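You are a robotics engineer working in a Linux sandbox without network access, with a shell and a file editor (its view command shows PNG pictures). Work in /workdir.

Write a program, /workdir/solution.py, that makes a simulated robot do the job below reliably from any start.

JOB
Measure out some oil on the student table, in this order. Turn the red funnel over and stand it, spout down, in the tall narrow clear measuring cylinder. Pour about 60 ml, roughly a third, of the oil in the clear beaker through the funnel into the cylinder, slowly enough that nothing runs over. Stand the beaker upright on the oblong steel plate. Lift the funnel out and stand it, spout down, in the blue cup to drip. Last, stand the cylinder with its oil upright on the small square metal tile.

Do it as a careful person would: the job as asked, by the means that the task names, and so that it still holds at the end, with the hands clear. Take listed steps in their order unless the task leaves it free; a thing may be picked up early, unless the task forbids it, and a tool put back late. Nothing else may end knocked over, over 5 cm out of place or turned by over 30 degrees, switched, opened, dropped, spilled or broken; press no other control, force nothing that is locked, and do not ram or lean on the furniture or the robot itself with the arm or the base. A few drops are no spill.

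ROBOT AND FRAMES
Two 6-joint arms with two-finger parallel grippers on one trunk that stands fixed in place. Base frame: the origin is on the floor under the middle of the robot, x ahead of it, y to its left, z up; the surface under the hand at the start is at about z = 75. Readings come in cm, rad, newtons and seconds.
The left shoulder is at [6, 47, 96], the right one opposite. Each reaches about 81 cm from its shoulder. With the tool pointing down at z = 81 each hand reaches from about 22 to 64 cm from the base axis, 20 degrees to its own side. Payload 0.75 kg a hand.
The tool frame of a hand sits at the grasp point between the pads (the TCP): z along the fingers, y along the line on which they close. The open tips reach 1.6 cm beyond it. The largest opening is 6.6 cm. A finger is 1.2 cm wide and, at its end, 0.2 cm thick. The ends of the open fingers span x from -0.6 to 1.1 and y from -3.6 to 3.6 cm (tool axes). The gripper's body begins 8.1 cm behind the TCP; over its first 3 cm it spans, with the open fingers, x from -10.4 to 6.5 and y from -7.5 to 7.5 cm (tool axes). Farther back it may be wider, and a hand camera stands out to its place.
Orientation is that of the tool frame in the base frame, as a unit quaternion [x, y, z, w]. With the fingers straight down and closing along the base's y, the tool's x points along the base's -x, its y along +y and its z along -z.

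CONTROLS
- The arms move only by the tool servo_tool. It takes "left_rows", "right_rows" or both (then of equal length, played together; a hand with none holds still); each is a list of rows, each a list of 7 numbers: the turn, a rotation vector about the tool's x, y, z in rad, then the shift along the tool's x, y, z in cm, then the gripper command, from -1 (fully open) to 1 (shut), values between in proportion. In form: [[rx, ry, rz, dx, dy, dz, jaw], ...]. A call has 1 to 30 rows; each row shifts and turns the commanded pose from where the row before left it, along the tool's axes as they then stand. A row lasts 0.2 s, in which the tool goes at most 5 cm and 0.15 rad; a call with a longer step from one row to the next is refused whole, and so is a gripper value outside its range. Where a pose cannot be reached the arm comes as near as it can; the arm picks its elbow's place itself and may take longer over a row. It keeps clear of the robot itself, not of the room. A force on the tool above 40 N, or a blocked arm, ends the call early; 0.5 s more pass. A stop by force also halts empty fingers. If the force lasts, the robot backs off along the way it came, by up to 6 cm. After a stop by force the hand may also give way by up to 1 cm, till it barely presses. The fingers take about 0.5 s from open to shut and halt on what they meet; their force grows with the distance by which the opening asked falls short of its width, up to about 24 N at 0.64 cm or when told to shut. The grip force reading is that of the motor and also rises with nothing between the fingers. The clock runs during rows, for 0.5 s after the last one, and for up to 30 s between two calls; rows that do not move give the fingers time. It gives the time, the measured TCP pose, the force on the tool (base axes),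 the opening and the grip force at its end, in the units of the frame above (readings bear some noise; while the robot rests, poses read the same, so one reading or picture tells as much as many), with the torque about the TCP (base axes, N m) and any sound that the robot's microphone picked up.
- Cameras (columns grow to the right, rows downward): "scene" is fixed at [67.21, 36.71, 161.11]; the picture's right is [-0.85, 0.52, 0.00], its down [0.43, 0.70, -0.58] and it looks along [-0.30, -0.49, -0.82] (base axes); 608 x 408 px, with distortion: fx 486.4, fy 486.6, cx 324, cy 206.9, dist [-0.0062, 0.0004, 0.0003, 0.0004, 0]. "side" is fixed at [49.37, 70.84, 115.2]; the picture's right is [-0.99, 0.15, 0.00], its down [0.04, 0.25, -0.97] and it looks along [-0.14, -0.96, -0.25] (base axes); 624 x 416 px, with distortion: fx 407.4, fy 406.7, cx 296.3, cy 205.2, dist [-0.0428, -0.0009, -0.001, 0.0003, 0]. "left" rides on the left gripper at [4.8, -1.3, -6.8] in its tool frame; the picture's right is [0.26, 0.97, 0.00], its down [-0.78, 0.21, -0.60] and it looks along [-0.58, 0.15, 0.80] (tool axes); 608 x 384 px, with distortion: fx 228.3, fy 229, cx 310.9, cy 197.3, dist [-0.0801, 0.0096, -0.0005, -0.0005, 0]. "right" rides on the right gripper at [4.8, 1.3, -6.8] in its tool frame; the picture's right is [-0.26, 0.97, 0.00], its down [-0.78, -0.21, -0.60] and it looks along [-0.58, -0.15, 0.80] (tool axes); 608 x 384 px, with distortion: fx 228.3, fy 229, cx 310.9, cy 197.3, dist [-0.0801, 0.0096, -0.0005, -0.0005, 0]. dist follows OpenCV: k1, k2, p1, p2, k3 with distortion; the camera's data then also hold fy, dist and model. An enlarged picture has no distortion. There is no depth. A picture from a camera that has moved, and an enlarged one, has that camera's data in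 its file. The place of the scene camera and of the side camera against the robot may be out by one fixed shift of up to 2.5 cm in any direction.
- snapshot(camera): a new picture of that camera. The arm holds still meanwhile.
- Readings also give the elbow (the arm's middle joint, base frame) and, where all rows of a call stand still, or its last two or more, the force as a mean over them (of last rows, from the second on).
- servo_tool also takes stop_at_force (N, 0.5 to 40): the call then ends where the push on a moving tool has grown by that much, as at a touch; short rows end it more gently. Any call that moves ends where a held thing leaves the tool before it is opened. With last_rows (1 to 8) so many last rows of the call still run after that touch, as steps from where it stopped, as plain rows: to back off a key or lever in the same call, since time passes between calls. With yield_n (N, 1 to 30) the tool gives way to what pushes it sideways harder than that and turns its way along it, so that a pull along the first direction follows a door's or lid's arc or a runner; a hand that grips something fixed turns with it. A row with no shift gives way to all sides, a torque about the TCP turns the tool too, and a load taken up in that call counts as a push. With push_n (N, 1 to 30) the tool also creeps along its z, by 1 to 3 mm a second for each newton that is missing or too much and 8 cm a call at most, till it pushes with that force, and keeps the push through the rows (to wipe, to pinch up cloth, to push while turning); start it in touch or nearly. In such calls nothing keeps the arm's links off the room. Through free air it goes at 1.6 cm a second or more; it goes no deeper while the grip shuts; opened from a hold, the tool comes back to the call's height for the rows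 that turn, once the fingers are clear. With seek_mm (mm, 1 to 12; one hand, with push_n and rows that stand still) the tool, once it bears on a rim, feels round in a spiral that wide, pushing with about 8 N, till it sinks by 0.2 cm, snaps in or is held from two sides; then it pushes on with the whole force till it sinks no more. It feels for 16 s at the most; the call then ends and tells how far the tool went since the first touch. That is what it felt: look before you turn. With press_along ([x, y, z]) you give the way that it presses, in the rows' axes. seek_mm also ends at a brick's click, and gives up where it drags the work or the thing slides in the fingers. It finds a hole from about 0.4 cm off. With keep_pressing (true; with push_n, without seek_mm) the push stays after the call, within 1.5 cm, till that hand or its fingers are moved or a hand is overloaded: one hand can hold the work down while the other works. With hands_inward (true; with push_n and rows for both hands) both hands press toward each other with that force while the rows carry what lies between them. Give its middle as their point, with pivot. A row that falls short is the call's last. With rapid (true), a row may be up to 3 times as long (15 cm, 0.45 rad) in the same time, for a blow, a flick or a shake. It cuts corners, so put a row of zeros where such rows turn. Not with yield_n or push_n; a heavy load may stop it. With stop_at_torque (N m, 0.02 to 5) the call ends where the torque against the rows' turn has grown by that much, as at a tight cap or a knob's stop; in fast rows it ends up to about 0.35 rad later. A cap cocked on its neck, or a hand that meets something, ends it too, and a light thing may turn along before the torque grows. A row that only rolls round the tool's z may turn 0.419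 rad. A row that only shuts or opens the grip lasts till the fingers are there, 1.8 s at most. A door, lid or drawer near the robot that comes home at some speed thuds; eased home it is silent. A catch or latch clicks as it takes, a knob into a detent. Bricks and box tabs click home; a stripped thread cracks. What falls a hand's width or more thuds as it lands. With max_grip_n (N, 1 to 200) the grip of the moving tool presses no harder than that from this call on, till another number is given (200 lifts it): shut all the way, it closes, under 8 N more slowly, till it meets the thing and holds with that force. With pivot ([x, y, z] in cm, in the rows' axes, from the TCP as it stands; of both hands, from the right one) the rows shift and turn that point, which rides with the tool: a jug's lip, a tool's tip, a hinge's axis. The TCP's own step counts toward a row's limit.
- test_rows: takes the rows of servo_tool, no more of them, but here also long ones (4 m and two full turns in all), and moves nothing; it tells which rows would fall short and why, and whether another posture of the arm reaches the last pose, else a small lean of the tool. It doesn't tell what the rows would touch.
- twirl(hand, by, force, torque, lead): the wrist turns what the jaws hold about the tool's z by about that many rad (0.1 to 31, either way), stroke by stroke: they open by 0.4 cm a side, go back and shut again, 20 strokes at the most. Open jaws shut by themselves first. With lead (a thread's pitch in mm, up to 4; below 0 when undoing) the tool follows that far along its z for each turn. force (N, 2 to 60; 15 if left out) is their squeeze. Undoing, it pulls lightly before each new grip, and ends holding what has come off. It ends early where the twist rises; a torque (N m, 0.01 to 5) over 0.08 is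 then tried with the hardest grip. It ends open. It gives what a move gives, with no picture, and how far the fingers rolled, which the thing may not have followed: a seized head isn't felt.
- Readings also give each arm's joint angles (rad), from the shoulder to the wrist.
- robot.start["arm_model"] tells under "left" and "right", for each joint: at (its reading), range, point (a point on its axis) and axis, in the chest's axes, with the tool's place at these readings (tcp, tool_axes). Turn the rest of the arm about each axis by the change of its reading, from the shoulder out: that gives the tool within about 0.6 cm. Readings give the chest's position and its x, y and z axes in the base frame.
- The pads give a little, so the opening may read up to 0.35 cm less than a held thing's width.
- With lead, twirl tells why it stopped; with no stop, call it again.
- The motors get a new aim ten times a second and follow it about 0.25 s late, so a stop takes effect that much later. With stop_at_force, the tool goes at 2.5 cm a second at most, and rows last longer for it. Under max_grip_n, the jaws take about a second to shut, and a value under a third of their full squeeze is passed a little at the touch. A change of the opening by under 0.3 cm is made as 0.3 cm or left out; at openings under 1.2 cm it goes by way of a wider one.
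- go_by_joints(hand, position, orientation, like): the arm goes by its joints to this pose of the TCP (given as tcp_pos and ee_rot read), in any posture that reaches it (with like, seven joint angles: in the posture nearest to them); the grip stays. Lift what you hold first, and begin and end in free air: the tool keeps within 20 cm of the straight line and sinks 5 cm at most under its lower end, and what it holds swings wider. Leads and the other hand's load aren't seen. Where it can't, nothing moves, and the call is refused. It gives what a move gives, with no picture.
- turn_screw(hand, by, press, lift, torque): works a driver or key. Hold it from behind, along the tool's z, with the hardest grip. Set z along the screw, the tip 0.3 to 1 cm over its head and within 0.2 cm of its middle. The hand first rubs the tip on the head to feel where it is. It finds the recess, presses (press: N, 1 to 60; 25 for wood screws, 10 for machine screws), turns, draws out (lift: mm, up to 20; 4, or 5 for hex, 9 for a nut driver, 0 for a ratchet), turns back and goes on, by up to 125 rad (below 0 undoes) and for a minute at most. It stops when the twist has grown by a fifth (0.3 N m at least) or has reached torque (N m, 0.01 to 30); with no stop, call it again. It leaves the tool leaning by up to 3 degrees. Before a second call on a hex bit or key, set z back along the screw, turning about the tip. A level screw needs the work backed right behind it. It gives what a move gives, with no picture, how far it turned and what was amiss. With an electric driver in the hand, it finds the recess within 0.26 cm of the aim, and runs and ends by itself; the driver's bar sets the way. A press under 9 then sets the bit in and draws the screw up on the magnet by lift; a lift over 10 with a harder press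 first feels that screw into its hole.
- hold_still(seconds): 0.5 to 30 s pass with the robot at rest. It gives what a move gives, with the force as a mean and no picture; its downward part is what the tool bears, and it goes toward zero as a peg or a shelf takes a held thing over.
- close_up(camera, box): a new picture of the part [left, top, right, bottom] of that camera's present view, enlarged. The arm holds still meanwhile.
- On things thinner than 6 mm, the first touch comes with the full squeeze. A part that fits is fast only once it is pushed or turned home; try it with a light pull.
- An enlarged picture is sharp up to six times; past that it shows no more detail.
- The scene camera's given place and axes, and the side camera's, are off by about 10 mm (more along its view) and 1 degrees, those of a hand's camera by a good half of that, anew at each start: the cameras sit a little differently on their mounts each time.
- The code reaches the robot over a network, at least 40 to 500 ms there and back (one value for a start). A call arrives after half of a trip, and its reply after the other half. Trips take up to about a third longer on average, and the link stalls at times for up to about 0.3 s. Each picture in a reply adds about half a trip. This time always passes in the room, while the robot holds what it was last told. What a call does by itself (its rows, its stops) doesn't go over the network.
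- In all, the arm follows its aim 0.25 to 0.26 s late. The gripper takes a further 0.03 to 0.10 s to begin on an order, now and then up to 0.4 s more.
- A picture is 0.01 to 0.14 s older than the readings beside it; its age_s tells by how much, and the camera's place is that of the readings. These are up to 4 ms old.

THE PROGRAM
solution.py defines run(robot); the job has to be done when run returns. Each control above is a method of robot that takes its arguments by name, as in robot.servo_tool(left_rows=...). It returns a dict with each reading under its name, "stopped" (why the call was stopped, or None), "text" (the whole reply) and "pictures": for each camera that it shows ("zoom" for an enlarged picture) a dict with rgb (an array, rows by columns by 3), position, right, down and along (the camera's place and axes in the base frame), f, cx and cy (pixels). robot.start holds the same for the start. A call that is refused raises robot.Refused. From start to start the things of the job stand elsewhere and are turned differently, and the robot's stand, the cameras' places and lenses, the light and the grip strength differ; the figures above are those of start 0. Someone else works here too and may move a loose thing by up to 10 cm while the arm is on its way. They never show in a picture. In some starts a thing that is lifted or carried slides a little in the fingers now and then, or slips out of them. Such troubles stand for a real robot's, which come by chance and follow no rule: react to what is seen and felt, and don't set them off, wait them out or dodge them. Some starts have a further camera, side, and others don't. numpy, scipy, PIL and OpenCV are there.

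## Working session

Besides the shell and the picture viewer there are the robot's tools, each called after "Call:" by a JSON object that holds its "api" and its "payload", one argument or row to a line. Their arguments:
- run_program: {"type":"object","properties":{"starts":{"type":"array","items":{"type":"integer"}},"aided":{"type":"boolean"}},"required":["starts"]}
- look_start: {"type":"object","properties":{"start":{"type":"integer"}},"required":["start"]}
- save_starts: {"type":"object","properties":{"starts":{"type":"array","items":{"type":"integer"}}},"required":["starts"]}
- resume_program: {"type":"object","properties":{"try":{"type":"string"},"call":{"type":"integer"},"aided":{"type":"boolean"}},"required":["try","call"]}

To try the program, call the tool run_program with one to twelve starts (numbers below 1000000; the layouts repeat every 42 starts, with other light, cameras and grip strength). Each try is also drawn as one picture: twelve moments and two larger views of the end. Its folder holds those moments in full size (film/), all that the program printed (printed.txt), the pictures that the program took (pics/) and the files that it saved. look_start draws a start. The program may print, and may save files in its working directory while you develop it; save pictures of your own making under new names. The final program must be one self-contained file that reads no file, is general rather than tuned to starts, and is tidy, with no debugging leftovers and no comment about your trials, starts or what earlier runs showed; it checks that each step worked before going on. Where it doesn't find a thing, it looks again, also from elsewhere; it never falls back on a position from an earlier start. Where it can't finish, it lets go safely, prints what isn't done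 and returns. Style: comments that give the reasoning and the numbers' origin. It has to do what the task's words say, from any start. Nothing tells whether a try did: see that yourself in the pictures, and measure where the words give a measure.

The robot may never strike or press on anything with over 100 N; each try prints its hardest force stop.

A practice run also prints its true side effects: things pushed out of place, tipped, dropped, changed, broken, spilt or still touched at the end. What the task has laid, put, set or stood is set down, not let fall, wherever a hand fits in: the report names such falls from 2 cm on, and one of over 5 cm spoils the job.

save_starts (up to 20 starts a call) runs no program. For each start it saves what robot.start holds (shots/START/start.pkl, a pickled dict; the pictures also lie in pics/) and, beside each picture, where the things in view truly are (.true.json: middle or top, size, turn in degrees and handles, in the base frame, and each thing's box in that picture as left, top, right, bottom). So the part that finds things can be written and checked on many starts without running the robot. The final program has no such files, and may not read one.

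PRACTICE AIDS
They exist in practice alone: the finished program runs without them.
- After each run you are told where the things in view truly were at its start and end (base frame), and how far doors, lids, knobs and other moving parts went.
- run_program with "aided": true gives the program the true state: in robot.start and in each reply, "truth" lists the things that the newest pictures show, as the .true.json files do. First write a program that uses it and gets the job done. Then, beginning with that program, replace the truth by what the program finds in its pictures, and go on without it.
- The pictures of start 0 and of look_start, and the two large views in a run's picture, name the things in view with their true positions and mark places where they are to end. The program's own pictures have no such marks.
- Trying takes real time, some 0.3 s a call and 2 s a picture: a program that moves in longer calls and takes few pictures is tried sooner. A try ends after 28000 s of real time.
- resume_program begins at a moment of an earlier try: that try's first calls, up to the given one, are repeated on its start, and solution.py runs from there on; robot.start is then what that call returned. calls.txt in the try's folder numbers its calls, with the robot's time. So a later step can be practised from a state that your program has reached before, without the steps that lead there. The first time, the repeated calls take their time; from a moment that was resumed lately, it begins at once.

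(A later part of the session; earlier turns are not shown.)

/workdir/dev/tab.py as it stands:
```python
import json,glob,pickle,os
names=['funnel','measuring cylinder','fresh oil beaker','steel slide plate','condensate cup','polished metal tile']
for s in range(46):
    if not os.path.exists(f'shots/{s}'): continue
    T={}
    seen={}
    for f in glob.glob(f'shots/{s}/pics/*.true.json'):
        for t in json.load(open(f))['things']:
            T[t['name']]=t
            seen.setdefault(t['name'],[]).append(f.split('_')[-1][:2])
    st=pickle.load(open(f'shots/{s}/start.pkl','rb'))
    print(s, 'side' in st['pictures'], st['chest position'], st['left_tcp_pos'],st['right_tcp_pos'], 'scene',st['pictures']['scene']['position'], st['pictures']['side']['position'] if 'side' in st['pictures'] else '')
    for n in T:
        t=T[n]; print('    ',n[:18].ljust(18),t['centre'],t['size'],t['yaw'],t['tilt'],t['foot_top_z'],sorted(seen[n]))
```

```bash
cd /workdir; sed -i "s/t\['size'\],t\['yaw'\],t\['tilt'\],t\['foot_top_z'\]/t.get('size'),t.get('yaw'),t.get('tilt'),t.get('foot_top_z')/; s/t\['centre'\]/t.get('centre')/" dev/tab.py; python3 dev/tab.py > dev/tab.txt; grep -v '^    ' dev/tab.txt | cut -c1-200 | tail -28; grep None dev/tab.txt; cat shots/17/pics/000_scene.true.json; cat > dev/common.py <<'E'
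import json,glob,pickle,os,numpy as np
names=['funnel','measuring cylinder','fresh oil beaker','steel slide plate','condensate cup','polished metal tile']
short=dict(zip(names,['funnel','cyl','beaker','plate','cup','tile']))
def truth(s):
    T={}
    for f in glob.glob(f'/workdir/shots/{s}/pics/*.true.json'):
        for t in json.load(open(f))['things']:
            if t['name'] in short: T[short[t['name']]]=t
    return T
def start(s): return pickle.load(open(f'/workdir/shots/{s}/start.pkl','rb'))
E
cd dev; python3 -c "
from common import *
for s in range(46):
    T=truth(s); print(str(s).rjust(2),'  '.join('%s %5.1f %5.1f'%(k,*T[k]['centre'][:2]) if k in T else k+' none' for k in ['funnel','cyl','beaker','plate','cup','tile']), T['funnel']['foot_top_z'])
"
```

```text
18 True [-0.0, -0.02, 96.0] [26.78, 11.28, 112.68] [27.33, -9.69, 112.6] scene [ 71.71 139.98 178.83] [ 75.1   74.43 130.73]
19 True [-0.0, -0.0, 96.0] [25.91, 13.1, 112.58] [31.29, -16.54, 112.64] scene [ 88.56 -77.78 161.74] [108.36  28.48 125.14]
20 True [0.01, 0.01, 96.0] [28.34, 21.34, 112.7] [27.54, -9.28, 112.56] scene [ 71.27 -22.24 166.26] [ 55.5   86.96 118.83]
21 True [-0.01, -0.01, 96.02] [25.97, 12.97, 115.15] [27.81, -8.34, 112.59] scene [ 64.    46.05 162.97] [ 17.54  78.29 115.89]
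22 True [-0.02, 0.01, 95.99] [28.05, 21.69, 112.68] [28.12, -7.28, 112.6] scene [111.98 -38.07 177.84] [  0.21  82.29 119.73]
23 True [-0.01, 0.0, 96.0] [27.61, 8.96, 112.53] [26.98, -10.62, 112.68] scene [ 94.99 -55.24 145.43] [ 98.75 100.14 142.06]
24 True [0.0, 0.0, 96.01] [30.42, 18.25, 112.72] [26.36, -12.04, 112.7] scene [ 63.93 -31.79 170.09] [113.63  27.86 116.27]
25 True [0.0, -0.0, 96.0] [27.6, 9.0, 112.58] [26.15, -12.53, 112.68] scene [ 75.7  -34.12 155.13] [ 68.51  71.66 124.26]
26 True [-0.02, 0.01, 96.0] [30.82, 17.49, 112.72] [28.05, -7.56, 112.58] scene [ 75.58 -37.12 158.36] [ 62.19 -97.39 140.21]
27 True [0.01, -0.01, 96.01] [30.54, 17.98, 112.68] [27.74, -8.44, 114.61] scene [ 98.66  82.74 177.93] [  7.99 -59.77 130.44]
28 True [-0.01, -0.0, 96.01] [30.3, 18.4, 112.7] [28.17, -6.76, 112.58] scene [ 88.64 -26.9  156.02] [ 84.71  68.07 120.06]
29 True [0.0, -0.01, 96.0] [29.7, 19.37, 115.98] [30.06, -47.0, 115.83] scene [ 69.44 -91.72 184.19] [104.55  43.76 125.19]
30 True [0.01, -0.01, 96.0] [26.19, 12.67, 112.68] [28.1, -7.29, 112.57] scene [ 71.56  50.47 159.16] [112.07  25.6  120.86]
31 True [-0.02, 0.01, 96.0] [26.31, 12.28, 112.6] [27.35, -9.71, 112.65] scene [ 90.81 -38.84 155.64] [ 29.24  81.53 118.45]
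32 True [-0.0, 0.0, 96.0] [30.84, 17.53, 112.58] [27.21, -10.16, 112.66] scene [ 94.23 -10.59 154.11] [  35.81 -103.26  141.62]
33 True [0.01, 0.01, 96.01] [31.05, 17.12, 112.66] [28.13, -6.91, 112.58] scene [ 63.53  49.79 162.36] [112.39  25.78 115.75]
34 True [0.02, 0.0, 96.01] [28.03, 7.48, 112.56] [30.3, -18.36, 112.6] scene [ 63.15 -61.23 150.49] [107.12  75.86 146.16]
35 True [0.01, -0.02, 95.99] [27.65, 9.01, 112.59] [27.31, -9.86, 112.63] scene [ 77.38  79.09 168.97] [ 45.55  74.23 118.9 ]
36 True [0.0, 0.0, 96.0] [26.59, 11.59, 112.62] [30.43, -18.11, 112.74] scene [ 37.23  62.31 147.04] [109.19   0.24 123.9 ]
37 True [-0.01, -0.01, 96.01] [30.12, 18.72, 116.05] [27.01, -10.58, 112.62] scene [ 86.41 -30.72 151.86] [ 66.6  -95.67 146.91]
38 True [-0.02, 0.01, 96.01] [30.51, 18.1, 115.46] [30.06, -47.01, 115.82] scene [ 91.29 -10.15 174.39] [124.46  -5.7  125.54]
39 True [0.01, -0.01, 96.01] [29.92, 19.12, 112.74] [27.26, -9.8, 112.58] scene [ 61.65  55.12 163.07] [ 16.19  85.41 120.71]
40 True [-0.0, 0.01, 96.0] [31.49, 16.29, 112.6] [28.1, -7.38, 112.57] scene [ 87.82 -45.05 146.11] [ 84.08 105.84 129.45]
41 True [0.0, 0.0, 96.0] [27.93, 7.98, 112.61] [25.86, -13.21, 112.63] scene [ 89.94   2.89 160.12] [ 67.74  68.93 130.63]
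42 True [0.01, -0.02, 95.99] [28.32, 6.55, 112.56] [30.78, -17.54, 112.71] scene [ 76.3  -41.42 161.1 ] [106.62  28.64 120.72]
43 True [0.01, -0.0, 95.99] [31.07, 17.03, 112.65] [26.42, -12.01, 112.61] scene [ 63.12  57.46 160.96] [112.75  86.97 142.2 ]
44 True [0.0, 0.0, 95.99] [30.16, 18.69, 112.66] [27.95, -7.87, 112.51] scene [ 63.46  57.49 163.78] [ 63.47  88.36 113.93]
45 True [0.0, 0.01, 96.0] [26.39, 12.1, 112.61] [27.76, -8.47, 112.54] scene [ 59.63 107.69 155.68] [112.89  25.87 124.06]
     exercise sheet     [45.0, -36.0, 75.0] None None None None ['le', 'ri', 'sc', 'si']
     exercise sheet     [45.0, -46.0, 75.0] None None None None ['le', 'ri', 'sc', 'si']
     exercise sheet     [40.0, -46.0, 75.0] None None None None ['le', 'ri', 'sc', 'si']
{"time_s": 0.0, "things": [{"name": "funnel", "centre": [34.5, -6.6, 81.2], "size": [13.5, 11.5, 12.5], "yaw": 94.0, "tilt": 0, "foot_top_z": [75.0, 87.5], "box": [297, 258, 345, 318]}, {"name": "measuring cylinder", "centre": [43.3, 7.8, 83.5], "size": [5.2, 5.1, 17.0], "yaw": -107.0, "tilt": 0, "foot_top_z": [75.0, 92.0], "box": [376, 220, 400, 288]}, {"name": "fresh oil beaker", "centre": [48.4, 31.8, 79.5], "size": [6.8, 6.6, 9.0], "yaw": -126.0, "tilt": 0, "foot_top_z": [75.0, 84.0], "box": [434, 209, 461, 249]}, {"name": "steel slide plate", "centre": [65.8, 23.8, 75.6], "size": [14.0, 7.0, 1.2], "yaw": 109.0, "tilt": 0, "foot_top_z": [75.0, 76.2], "box": [479, 259, 510, 301]}, {"name": "condensate cup", "centre": [49.8, -10.7, 79.5], "size": [7.2, 7.0, 9.0], "yaw": -174.0, "tilt": 0, "foot_top_z": [75.0, 84.0], "box": [352, 295, 386, 346]}, {"name": "polished metal tile", "centre": [30.0, 16.5, 75.4], "size": [6.4, 6.4, 0.9], "yaw": 175.0, "tilt": 0, "foot_top_z": [75.0, 75.9], "box": [343, 235, 376, 256]}, {"name":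 "exercise sheet", "centre": [45.0, -36.0, 75.0], "corners": [[61.2, -44.3, 75.0], [58.2, -23.5, 75.0], [28.8, -27.7, 75.0], [31.8, -48.5, 75.0]], "top_z": 75.1, "own_corners": [[28.8, -27.7, 75.0], [31.8, -48.5, 75.0], [61.2, -44.3, 75.0], [58.2, -23.5, 75.0]], "lies_open": 1.0, "box": [187, 341, 370, 427]}]} 0 funnel  41.0 -24.0  cyl  51.8  -8.1  beaker  28.2  14.8  plate  56.7  12.1  cup  58.2 -18.3  tile  38.2  -4.7 [75.0, 87.5]
 1 funnel  33.7 -10.3  cyl  47.0   1.5  beaker  43.0  13.7  plate  62.3  23.8  cup  49.9 -10.7  tile  30.6  16.0 [75.0, 87.5]
 2 funnel  29.8  -1.9  cyl  44.2  -5.8  beaker  39.7  27.2  plate  59.0  28.6  cup  56.1   7.7  tile  28.6  22.6 [75.0, 87.5]
 3 funnel  31.7  -5.7  cyl  54.3  -5.7  beaker  46.5  24.1  plate  60.6  14.2  cup  63.7  -4.1  tile  34.8   7.8 [75.0, 87.5]
 4 funnel  42.4 -21.1  cyl  51.1  -0.6  beaker  38.9   9.6  plate  56.6  15.6  cup  59.1 -18.9  tile  31.3  -5.3 [75.0, 87.5]
 5 funnel  39.6 -18.3  cyl  37.0  -3.9  beaker  32.4  23.4  plate  47.2  13.3  cup  54.8  -6.6  tile  30.8  13.9 [75.0, 87.5]
 6 funnel  41.4  -7.0  cyl  28.7  -0.7  beaker  41.0  31.5  plate  59.3  20.0  cup  57.4   0.7  tile  28.9  15.5 [75.0, 87.5]
 7 funnel  39.6  -8.5  cyl  51.2   1.5  beaker  48.9  23.6  plate  64.0  23.8  cup  56.7  -8.5  tile  33.9  14.1 [75.0, 87.5]
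 8 funnel  32.9  -7.7  cyl  46.8   0.9  beaker  48.9  11.3  plate  51.6  22.4  cup  60.4   5.0  tile  36.7   8.1 [75.0, 87.5]
 9 funnel  43.7 -11.7  cyl  56.1 -11.8  beaker  52.0   1.6  plate  54.0  23.9  cup  56.5 -19.6  tile  24.9   4.3 [75.0, 87.5]
10 funnel  38.3 -17.6  cyl  42.3   3.5  beaker  44.3  15.5  plate  52.4  27.1  cup  53.0 -13.0  tile  26.0   7.7 [75.0, 87.5]
11 funnel  48.6 -15.5  cyl  36.0 -16.9  beaker  46.0   5.7  plate  57.9  19.8  cup  62.9 -17.5  tile  33.4  -8.3 [75.0, 87.5]
12 funnel  36.1 -13.3  cyl  55.3  10.8  beaker  47.0  24.6  plate  67.2  16.3  cup  64.3  -5.2  tile  38.3   8.2 [75.0, 87.5]
13 funnel  43.1  -4.3  cyl  37.9  11.2  beaker  35.0  28.5  plate  59.4  20.4  cup  55.6   2.4  tile  25.1  15.4 [75.0, 87.5]
14 funnel  38.0 -10.3  cyl  60.1   1.2  beaker  56.2  12.4  plate  60.4  24.3  cup  64.7  -7.4  tile  37.9   3.1 [75.0, 87.5]
15 funnel  40.9 -21.0  cyl  45.7   5.8  beaker  37.0  16.8  plate  58.5   3.3  cup  64.6 -13.4  tile  45.2  -4.7 [75.0, 87.5]
16 funnel  42.9 -23.9  cyl  62.3  -8.4  beaker  53.5   9.0  plate  69.2  17.7  cup  73.7 -18.5  tile  41.9  -7.4 [75.0, 87.5]
17 funnel  34.5  -6.6  cyl  43.3   7.8  beaker  48.4  31.8  plate  65.8  23.8  cup  49.8 -10.7  tile  30.0  16.5 [75.0, 87.5]
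18 funnel  35.8 -13.4  cyl  53.2  -0.2  beaker  39.4  11.7  plate  48.2  25.6  cup  64.3 -12.6  tile  29.7  12.1 [75.0, 87.5]
19 funnel  36.0 -14.0  cyl  45.6  -2.4  beaker  29.7  13.4  plate  52.9  28.4  cup  53.5 -12.9  tile  30.1   3.5 [75.0, 87.5]
20 funnel  35.9  -9.0  cyl  56.9   6.8  beaker  29.9  23.3  plate  56.4  30.4  cup  51.3 -10.4  tile  42.1  17.1 [75.0, 87.5]
21 funnel  40.5 -18.9  cyl  39.3  17.4  beaker  27.8  27.9  plate  61.9  14.5  cup  53.7   0.3  tile  34.2   1.2 [75.0, 87.5]
22 funnel  34.2  -9.2  cyl  38.5  11.3  beaker  31.7  25.3  plate  61.3  28.8  cup  54.9   5.5  tile  28.7  15.8 [75.0, 87.5]
23 funnel  47.7 -24.9  cyl  57.2  10.1  beaker  45.4  20.1  plate  66.7  25.7  cup  70.0 -25.2  tile  55.8   0.1 [75.0, 87.5]
24 funnel  36.7 -15.1  cyl  40.3   0.8  beaker  53.9  16.3  plate  57.8  30.6  cup  52.6  -6.3  tile  25.7  10.9 [75.0, 87.5]
25 funnel  37.5 -12.5  cyl  50.7  -9.5  beaker  42.7  23.9  plate  56.6  18.6  cup  59.8   1.7  tile  33.1   7.1 [75.0, 87.5]
26 funnel  32.5  -6.4  cyl  47.1   3.3  beaker  50.0  23.7  plate  61.8  37.3  cup  60.4   3.2  tile  29.8   9.3 [75.0, 87.5]
27 funnel  34.8  -5.3  cyl  47.1  -0.4  beaker  48.8  13.0  plate  69.3  30.0  cup  64.4   2.5  tile  31.0   9.8 [75.0, 87.5]
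28 funnel  36.3 -14.5  cyl  52.3   8.1  beaker  36.1  27.2  plate  60.3  19.4  cup  53.8  -6.0  tile  38.8  12.1 [75.0, 87.5]
29 funnel  35.4 -13.1  cyl  48.8  23.8  beaker  39.8  28.8  plate  58.5  21.5  cup  52.7  -4.6  tile  38.9   8.3 [75.0, 87.5]
30 funnel  36.3 -14.8  cyl  44.2   1.5  beaker  31.3  20.8  plate  57.9  25.3  cup  60.1   1.6  tile  29.7   2.6 [75.0, 87.5]
31 funnel  37.5 -12.4  cyl  45.3   5.8  beaker  34.0  18.5  plate  67.2  16.5  cup  63.9 -18.3  tile  33.0   3.3 [75.0, 87.5]
32 funnel  34.5 -11.0  cyl  51.0  -1.1  beaker  34.1  18.9  plate  58.3  19.7  cup  59.1 -14.0  tile  30.9   8.5 [75.0, 87.5]
33 funnel  50.3 -12.4  cyl  31.7   7.1  beaker  43.8  28.6  plate  58.3  16.1  cup  51.8   5.3  tile  40.2  17.7 [75.0, 87.5]
34 funnel  40.9 -21.4  cyl  43.4  -8.2  beaker  33.6   3.7  plate  53.6  18.6  cup  62.2  -6.3  tile  30.7  -7.4 [75.0, 87.5]
35 funnel  37.5 -18.4  cyl  43.7   2.8  beaker  27.8  11.8  plate  52.4  16.3  cup  61.8   0.4  tile  28.7  -1.0 [75.0, 87.5]
36 funnel  40.9 -18.8  cyl  44.8  -5.8  beaker  35.7  17.5  plate  56.8  11.6  cup  55.9  -8.9  tile  30.2   3.0 [75.0, 87.5]
37 funnel  36.7 -10.1  cyl  44.7   8.0  beaker  45.6  18.6  plate  58.4  18.9  cup  53.1  -6.4  tile  35.9   4.5 [75.0, 87.5]
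38 funnel  30.1  -3.8  cyl  42.3   2.6  beaker  42.6  28.1  plate  57.0  30.2  cup  61.2  11.5  tile  42.7  18.0 [75.0, 87.5]
39 funnel  37.8 -16.3  cyl  51.8  10.6  beaker  36.2  33.3  plate  57.7  25.5  cup  56.2  -9.1  tile  27.2   9.6 [75.0, 87.5]
40 funnel  35.6 -12.4  cyl  48.5   8.6  beaker  46.6  17.9  plate  59.9  19.9  cup  52.0 -12.5  tile  31.6   9.2 [75.0, 87.5]
41 funnel  52.9 -20.0  cyl  41.5  -7.1  beaker  40.5   5.9  plate  55.7  20.0  cup  55.3   0.0  tile  26.5   3.8 [75.0, 87.5]
42 funnel  41.0 -24.0  cyl  51.8  -8.1  beaker  28.2  14.8  plate  56.7  12.1  cup  58.2 -18.3  tile  38.2  -4.7 [75.0, 87.5]
43 funnel  33.7 -10.3  cyl  47.0   1.5  beaker  43.0  13.7  plate  62.3  23.8  cup  49.9 -10.7  tile  30.6  16.0 [75.0, 87.5]
44 funnel  29.8  -1.9  cyl  44.2  -5.8  beaker  39.7  27.2  plate  59.0  28.6  cup  56.1   7.7  tile  28.6  22.6 [75.0, 87.5]
45 funnel  31.7  -5.7  cyl  54.3  -5.7  beaker  46.5  24.1  plate  60.6  14.2  cup  63.7  -4.1  tile  34.8   7.8 [75.0, 87.5]
```

```bash
cd /workdir/dev; cat > sheet.py <<'E'
import sys,cv2,numpy as np
from common import *
def sheet(ims,cols,w=None,labels=None):
    if w is None: w=max(i.shape[1] for i in ims)
    out=[]
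    ims=[cv2.resize(i,(w,int(i.shape[0]*w/i.shape[1])),interpolation=cv2.INTER_AREA if i.shape[1]>w else cv2.INTER_CUBIC) for i in ims]
    h=max(i.shape[0] for i in ims)
    rows=(len(ims)+cols-1)//cols
    S=np.zeros((rows*h,cols*w,3),np.uint8)
    for k,i in enumerate(ims):
        r,c=divmod(k,cols); S[r*h:r*h+i.shape[0],c*w:c*w+w]=i
        if labels: cv2.putText(S,str(labels[k]),(c*w+4,r*h+16),0,0.5,(255,255,0),1,cv2.LINE_AA)
    return S
def save(name,rgb): cv2.imwrite('/workdir/dev/'+name,rgb[...,::-1])
if __name__=='__main__':
    cam=sys.argv[1]; ss=list(map(int,sys.argv[2:]))
    save('sheet.png',sheet([start(s)['pictures'][cam]['rgb'] for s in ss],3,608,ss))
E
python3 sheet.py scene 1 2 3 4 9 15 16 18 22; cp sheet.png s1.png; python3 sheet.py right 1 2 3 4 9 15 16 18 22; cp sheet.png s2.png
```

```text
(no output)
```

View /workdir/dev/s1.png

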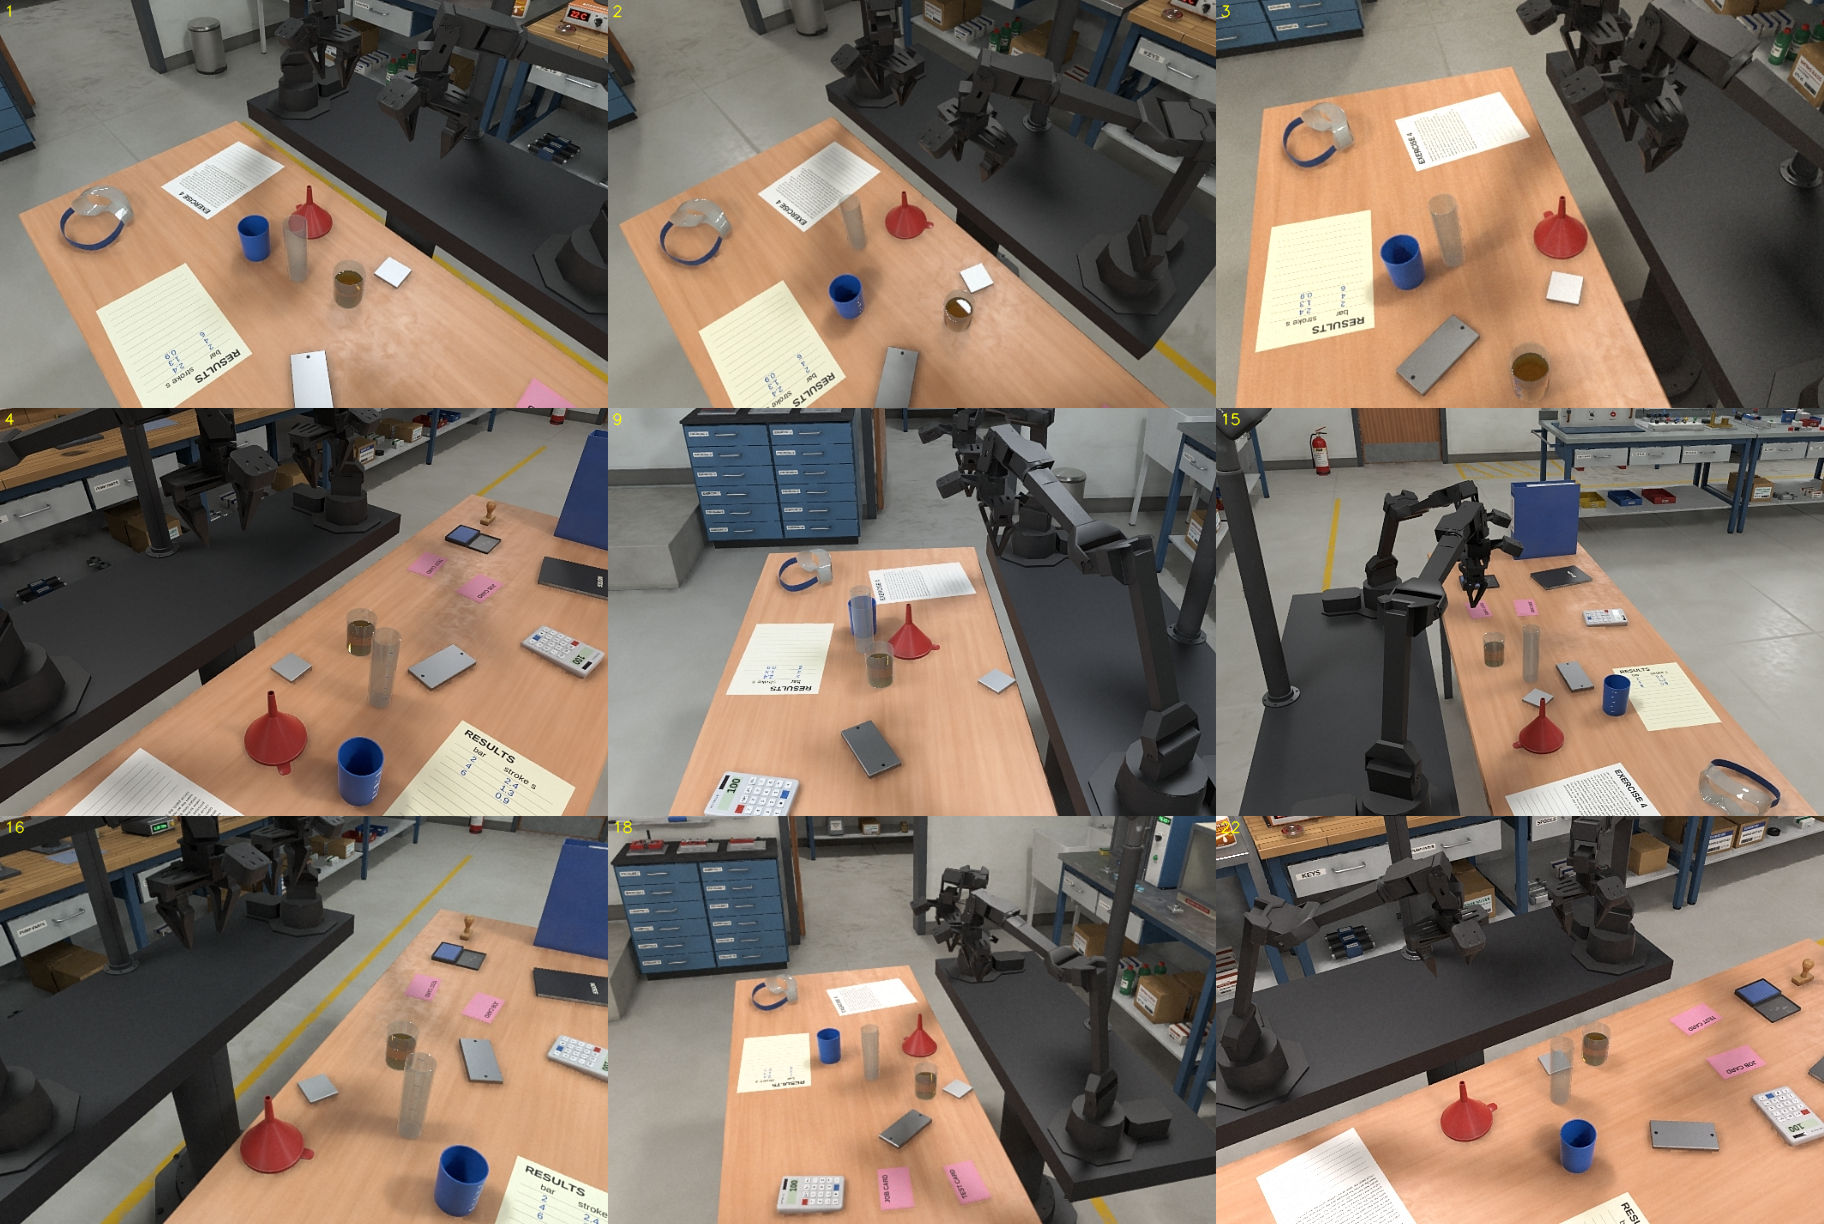

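View /workdir/dev/s2.png

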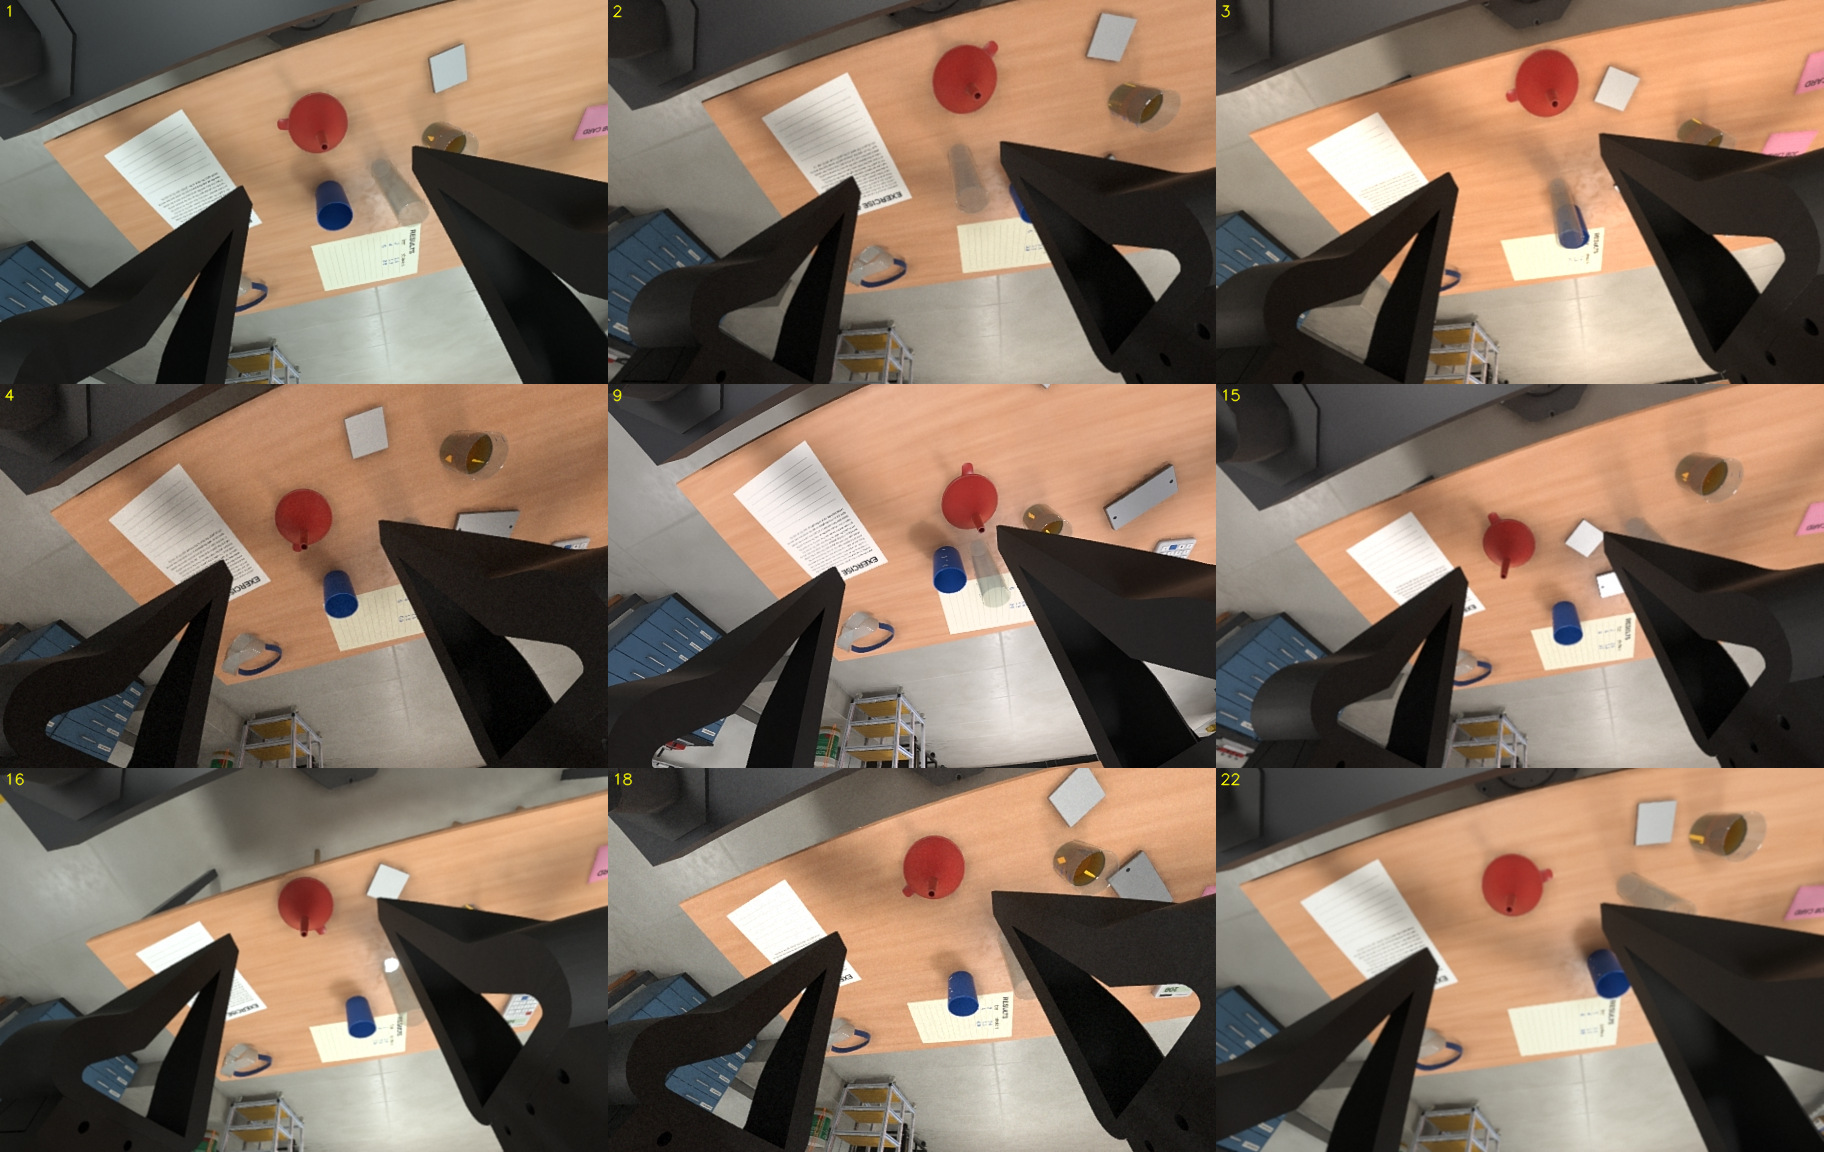

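```bash
cd /workdir; cat > solution.py <<'E'
import numpy as np, time
def proj(p,X):
    d=np.array(X)-p['position']; z=d@p['along']
    return p['cx']+p['f']*(d@p['right'])/z, p['cy']+p['f']*(d@p['down'])/z, z
def run(robot):
    st=robot.start
    print(st['truth'])
    for t in st['truth']:
        if 'size' not in t: continue
        for cam in ['side','scene']:
            p=st['pictures'][cam]
            u,v,z=proj(p,t['centre'])
            h=p['f']*max(t['size'])*0.75/z
            box=[int(max(0,u-h*1.3)),int(max(0,v-h)),int(min(p['rgb'].shape[1],u+h*1.3)),int(min(p['rgb'].shape[0],v+h))]
            t0=time.time()
            r=robot.close_up(camera=cam,box=box)
            print(t['name'],cam,box,time.time()-t0,r['text'],{k:(v if k!='rgb' else v.shape) for k,v in r['pictures']['zoom'].items()})
    r=robot.servo_tool(right_rows=[[0,0,0,0,0,1,-1]]*3)
    print(r['text'],r.keys(),r['pictures'].keys())
    r=robot.test_rows(right_rows=[[0,0,0,0,0,100,-1]])
    print(r)
    r=robot.hold_still(seconds=1)
    print(r['text'],r.keys())
    print([m for m in dir(robot) if not m.startswith('_')])
E
```

```text
(no output)
```

Call:
{"api": "run_program", "payload": {
  "starts": [0],
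  "aided": true
}}

```text
start 0: the program ran to its end; ended at 7 s after 15 calls; force stops 0; side effects: none; picture: runs/004_start0/film.png
truly, at the start (base frame, cm): funnel middle [41.0, -24.0, 81.2], turned 149.0 degrees; measuring cylinder middle [51.8, -8.1, 83.5], turned 113.0 degrees; fresh oil beaker middle [28.2, 14.8, 79.5], turned 88.0 degrees; steel slide plate middle [56.7, 12.1, 75.6], turned 121.0 degrees; condensate cup middle [58.2, -18.3, 79.5], turned 118.0 degrees; polished metal tile middle [38.2, -4.7, 75.4], turned 96.0 degrees
truly, at the end (base frame, cm): funnel middle [41.0, -24.0, 81.2], turned 149.0 degrees; measuring cylinder middle [51.8, -8.1, 83.5], turned 113.0 degrees; fresh oil beaker middle [28.2, 14.8, 79.5], turned 88.0 degrees; steel slide plate middle [56.7, 12.1, 75.6], turned 121.0 degrees; condensate cup middle [58.2, -18.3, 79.5], turned 118.0 degrees; polished metal tile middle [38.2, -4.7, 75.4], turned 96.0 degrees
t axes', 'truth', 'pictures']) dict_keys([])
{'stopped': None, 'text': 'right hand would fall short: row 1 (row 1: joint 2 at its end (1 is at the shoulder); short by 41.4 cm and 0.0 rad; no clear posture reaches the last pose from here)', 'right hand would fall short': 'row 1 (row 1: joint 2 at its end (1 is at the shoulder); short by 41.4 cm and 0.0 rad; no clear posture reaches the last pose from here)', 'truth': [{'name': 'funnel', 'centre': [41.0, -24.0, 81.2], 'size': [13.5, 11.5, 12.5], 'yaw': 149.0, 'tilt': 0, 'foot_top_z': [75.0, 87.5]}, {'name': 'measuring cylinder', 'centre': [51.8, -8.1, 83.5], 'size': [5.2, 5.1, 17.0], 'yaw': 113.0, 'tilt': 0, 'foot_top_z': [75.0, 92.0]}, {'name': 'fresh oil beaker', 'centre': [28.2, 14.8, 79.5], 'size': [6.8, 6.6, 9.0], 'yaw': 88.0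, 'tilt': 0, 'foot_top_z': [75.0, 84.0]}, {'name': 'steel slide plate', 'centre': [56.7, 12.1, 75.6], 'size': [14.0, 7.0, 1.2], 'yaw': 121.0, 'tilt': 0, 'foot_top_z': [75.0, 76.2]}, {'name': 'condensate cup', 'centre': [58.2, -18.3, 79.5], 'size': [7.2, 7.0, 9.0], 'yaw': 118.0, 'tilt': 0, 'foot_top_z': [75.0, 84.0]}, {'name': 'polished metal tile', 'centre': [38.2, -4.7, 75.4], 'size': [6.4, 6.4, 0.9], 'yaw': 96.0, 'tilt': 0, 'foot_top_z': [75.0, 75.9]}], 'pictures': {}}
time: 6.8
left_tcp_pos: [27.63, 8.9, 112.65]
left_ee_rot: [0.001, 1.0, 0.005, -0.003]
left_wrist_force: [-2.9, 3.7, -4.2]
left_mean force: [-2.17, 4.19, -4.29]
left_moment: [-0.22, -0.12, -0.05]
left_gripper_width: 6.6
left_gripper_force: 0.0
left_joint angles: [1.054, 0.353, 0.0, 0.86, 0.0, 1.941, 1.052]
left_elbow: [13.91, 33.09, 122.1]
right_tcp_pos: [30.37, -18.41, 109.08]
right_ee_rot: [-0.001, 1.0, -0.012, -0.01]
right_wrist_force: [10.4, 14.1, 8.0]
right_mean force: [11.88, 13.97, 8.81]
right_moment: [-0.39, 0.22, -0.04]
right_gripper_width: 6.6
right_gripper_force: 0.0
right_joint angles: [0.866, 0.082, 0.0, 1.367, 0.0, 1.723, 0.864]
right_elbow: [11.4, -40.61, 125.4]
chest position: [0.0, -0.01, 95.99]
chest axes: [[1.0, 0.0, 0.0], [0.0, 1.0, 0.0], [0.0, 0.0, 1.0]] dict_keys(['stopped', 'text', 'time', 'left_tcp_pos', 'left_ee_rot', 'left_wrist_force', 'left_mean force', 'left_moment', 'left_gripper_width', 'left_gripper_force', 'left_joint angles', 'left_elbow', 'right_tcp_pos', 'right_ee_rot', 'right_wrist_force', 'right_mean force', 'right_moment', 'right_gripper_width', 'right_gripper_force', 'right_joint angles', 'right_elbow', 'chest position', 'chest axes', 'truth', 'pictures'])
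['Refused', 'start']
```

```bash
cd /workdir; ls runs/004_start0 runs/004_start0/*/; cat runs/004_start0/calls.txt; head -c 5000 runs/004_start0/printed.txt; cd dev; python3 -c "
from sheet import *
import glob
fs=sorted(glob.glob('/workdir/runs/004_start0/pics/*zoom*.png'))
print(fs)
save('s1.png',sheet([cv2.imread(f)[...,::-1] for f in fs[:6]],3,624))
save('s2.png',sheet([cv2.imread(f)[...,::-1] for f in fs[6:]],3,624))
"
```

```text
runs/004_start0:
calls.txt
film
film.png
pics
printed.txt
solution.py

runs/004_start0/film/:
00_0s.png
01_0s.png
02_0s.png
03_5s.png
04_5s.png
05_5s.png
06_5s.png
07_5s.png
08_5s.png
09_7s.png
10_7s.png
11_7s.png

runs/004_start0/pics/:
000_left.json
000_left.png
000_right.json
000_right.png
000_scene.json
000_scene.png
000_side.json
000_side.png
001_zoom.json
001_zoom.png
002_zoom.json
002_zoom.png
003_zoom.json
003_zoom.png
004_zoom.json
004_zoom.png
005_zoom.json
005_zoom.png
006_zoom.json
006_zoom.png
007_zoom.json
007_zoom.png
008_zoom.json
008_zoom.png
009_zoom.json
009_zoom.png
010_zoom.json
010_zoom.png
011_zoom.json
011_zoom.png
012_zoom.json
012_zoom.png
1 0.1 s close_up
2 0.5 s close_up
3 0.8 s close_up
4 1.1 s close_up
5 1.4 s close_up
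6 1.7 s close_up
7 2.0 s close_up
8 2.3 s close_up
9 2.6 s close_up
10 2.9 s close_up
11 3.2 s close_up
12 3.5 s close_up
13 5.0 s servo_tool
14 5.2 s test_rows
15 6.8 s hold_still
[{'name': 'funnel', 'centre': [41.0, -24.0, 81.2], 'size': [13.5, 11.5, 12.5], 'yaw': 149.0, 'tilt': 0, 'foot_top_z': [75.0, 87.5]}, {'name': 'measuring cylinder', 'centre': [51.8, -8.1, 83.5], 'size': [5.2, 5.1, 17.0], 'yaw': 113.0, 'tilt': 0, 'foot_top_z': [75.0, 92.0]}, {'name': 'fresh oil beaker', 'centre': [28.2, 14.8, 79.5], 'size': [6.8, 6.6, 9.0], 'yaw': 88.0, 'tilt': 0, 'foot_top_z': [75.0, 84.0]}, {'name': 'steel slide plate', 'centre': [56.7, 12.1, 75.6], 'size': [14.0, 7.0, 1.2], 'yaw': 121.0, 'tilt': 0, 'foot_top_z': [75.0, 76.2]}, {'name': 'condensate cup', 'centre': [58.2, -18.3, 79.5], 'size': [7.2, 7.0, 9.0], 'yaw': 118.0, 'tilt': 0, 'foot_top_z': [75.0, 84.0]}, {'name': 'polished metal tile', 'centre': [38.2, -4.7, 75.4], 'size': [6.4, 6.4, 0.9], 'yaw': 96.0, 'tilt': 0, 'foot_top_z': [75.0, 75.9]}]
funnel side [220, 201, 327, 283] 0.8279361724853516 5.02 times; it has an f, cx and cy of its own {'position': array([ 49.37,  70.84, 115.2 ]), 'right': array([-0.9894,  0.1454,  0.    ]), 'down': array([ 0.0363,  0.2468, -0.9684]), 'along': array([-0.1408, -0.9581, -0.2495]), 'f': 2043.7, 'cx': 427.0, 'cy': 21.1, 'age_s': 0.032, 'rgb': (414, 624, 3)}
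funnel scene [218, 123, 342, 218] 0.7998185157775879 4.31 times; it has an f, cx and cy of its own {'position': array([ 67.21,  36.71, 161.11]), 'right': array([-0.8535,  0.521 ,  0.    ]), 'down': array([ 0.4262,  0.6981, -0.5754]), 'along': array([-0.2998, -0.4911, -0.8179]), 'f': 2096.8, 'cx': 493.7, 'cy': 361.7, 'age_s': 0.032, 'rgb': (410, 608, 3)}
measuring cylinder side [147, 198, 309, 322] 0.8185555934906006 3.30 times; it has an f, cx and cy of its own {'position': array([ 49.37,  70.84, 115.2 ]), 'right': array([-0.9894,  0.1454,  0.    ]), 'down': array([ 0.0363,  0.2468, -0.9684]), 'along': array([-0.1408, -0.9581, -0.2495]), 'f': 1342.9, 'cx': 539.6, 'cy': 23.7, 'age_s': 0.049, 'rgb': (414, 624, 3)}
measuring cylinder scene [179, 174, 358, 312] 0.7560467720031738 2.97 times; it has an f, cx and cy of its own {'position': array([ 67.21,  36.71, 161.11]), 'right': array([-0.8535,  0.521 ,  0.    ]), 'down': array([ 0.4262,  0.6981, -0.5754]), 'along': array([-0.2998, -0.4911, -0.8179]), 'f': 1443.1, 'cx': 468.8, 'cy': 97.5, 'age_s': 0.039, 'rgb': (410, 608, 3)}
fresh oil beaker side [321, 287, 430, 371] 0.7982141971588135 4.80 times; it has an f, cx and cy of its own {'position': array([ 49.37,  70.84, 115.2 ]), 'right': array([-0.9894,  0.1454,  0.    ]), 'down': array([ 0.0363,  0.2468, -0.9684]), 'along': array([-0.1408, -0.9581, -0.2495]), 'f': 1956.0, 'cx': -72.6, 'cy': -394.6, 'age_s': 0.033, 'rgb': (414, 624, 3)}
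fresh oil beaker scene [395, 252, 491, 325] 0.7823007106781006 5.61 times; it has an f, cx and cy of its own {'position': array([ 67.21,  36.71, 161.11]), 'right': array([-0.8535,  0.521 ,  0.    ]), 'down': array([ 0.4262,  0.6981, -0.5754]), 'along': array([-0.2998, -0.4911, -0.8179]), 'f': 2728.3, 'cx': -363.8, 'cy': -253.1, 'age_s': 0.046, 'rgb': (410, 608, 3)}
steel slide plate side [112, 290, 282, 416] 0.7351257801055908 3.15 times; it has an f, cx and cy of its own {'position': array([ 49.37,  70.84, 115.2 ]), 'right': array([-0.9894,  0.1454,  0.    ]), 'down': array([ 0.0363,  0.2468, -0.9684]), 'along': array([-0.1408, -0.9581, -0.2495]), 'f': 1285.2, 'cx': 632.2, 'cy': -268.7, 'age_s': 0.03, 'rgb': (414, 624, 3)}
steel slide plate scene [224, 304, 379, 408] 0.7203249931335449 3.92 times; it has an f, cx and cy of its own {'position': array([ 67.21,  36.71, 161.11]), 'right': array([-0.8535,  0.521 ,  0.    ]), 'down': array([ 0.4262,  0.6981, -0.5754]), 'along': array([-0.2998, -0.4911, -0.8179]), 'f': 1906.1, 'cx': 392.5, 'cy': -379.7, 'age_s': 0.043, 'rgb': (410, 608, 3)}
condensate cup side [162, 232, 239, 291] 0.7252688407897949 6.92 times; it has an f, cx and cy of its own {'position': array([ 49.37,  70.84, 115.2 ]), 'right': array([-0.9894,  0.1454,  0.    ]), 'down': array([ 0.0363,  0.2468, -0.9684]), 'along': array([-0.1408, -0.9581, -0.2495]), 'f': 2820.2, 'cx': 979.0, 'cy': -186.0, 'age_s': 0.027, 'rgb': (414, 624, 3)}
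condensate cup scene [174, 196, 262, 264] 0.7447788715362549 6.02 times; it has an f, cx and cy of its own {'position': array([ 67.21,  36.71, 161.11]), 'right': array([-0.8535,  0.521 ,  0.    ]), 'down': array([ 0.4262,  0.6981, -0.5754]), 'along': array([-0.2998, -0.4911, -0.8179]), 'f': 2928.2, 'cx': 942.6, 'cy': 65.6, 'age_s': 0.016, 'rgb': (410, 608, 3)}
polished metal tile side [266, 276, 326, 323] 0.7040190696716309 8.70 times; it has an f, cx and cy of its own {'position': array([ 49.37,  70.84, 115.2 ]), 'right': array([-0.9894,  0.1454,  0.    ]), 'down': array([ 0.0363,  0.2468, -0.9684]), 'along': array([-0.1408, -0.9581, -0.2495]), 'f': 3546.1, 'cx': 314.6, 'cy': -618.6, 'age_s': 0.044, 'rgb': (414, 624, 3)}
polished metal tile scene [309, 222, 370, 269] 0.756230354309082 8.72 times; it has an f, cx and cy of its own {'position': array([ 67.21,  36.71, 161.11]), 'right':['/workdir/runs/004_start0/pics/001_zoom.png', '/workdir/runs/004_start0/pics/002_zoom.png', '/workdir/runs/004_start0/pics/003_zoom.png', '/workdir/runs/004_start0/pics/004_zoom.png', '/workdir/runs/004_start0/pics/005_zoom.png', '/workdir/runs/004_start0/pics/006_zoom.png', '/workdir/runs/004_start0/pics/007_zoom.png', '/workdir/runs/004_start0/pics/008_zoom.png', '/workdir/runs/004_start0/pics/009_zoom.png', '/workdir/runs/004_start0/pics/010_zoom.png', '/workdir/runs/004_start0/pics/011_zoom.png', '/workdir/runs/004_start0/pics/012_zoom.png']
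```

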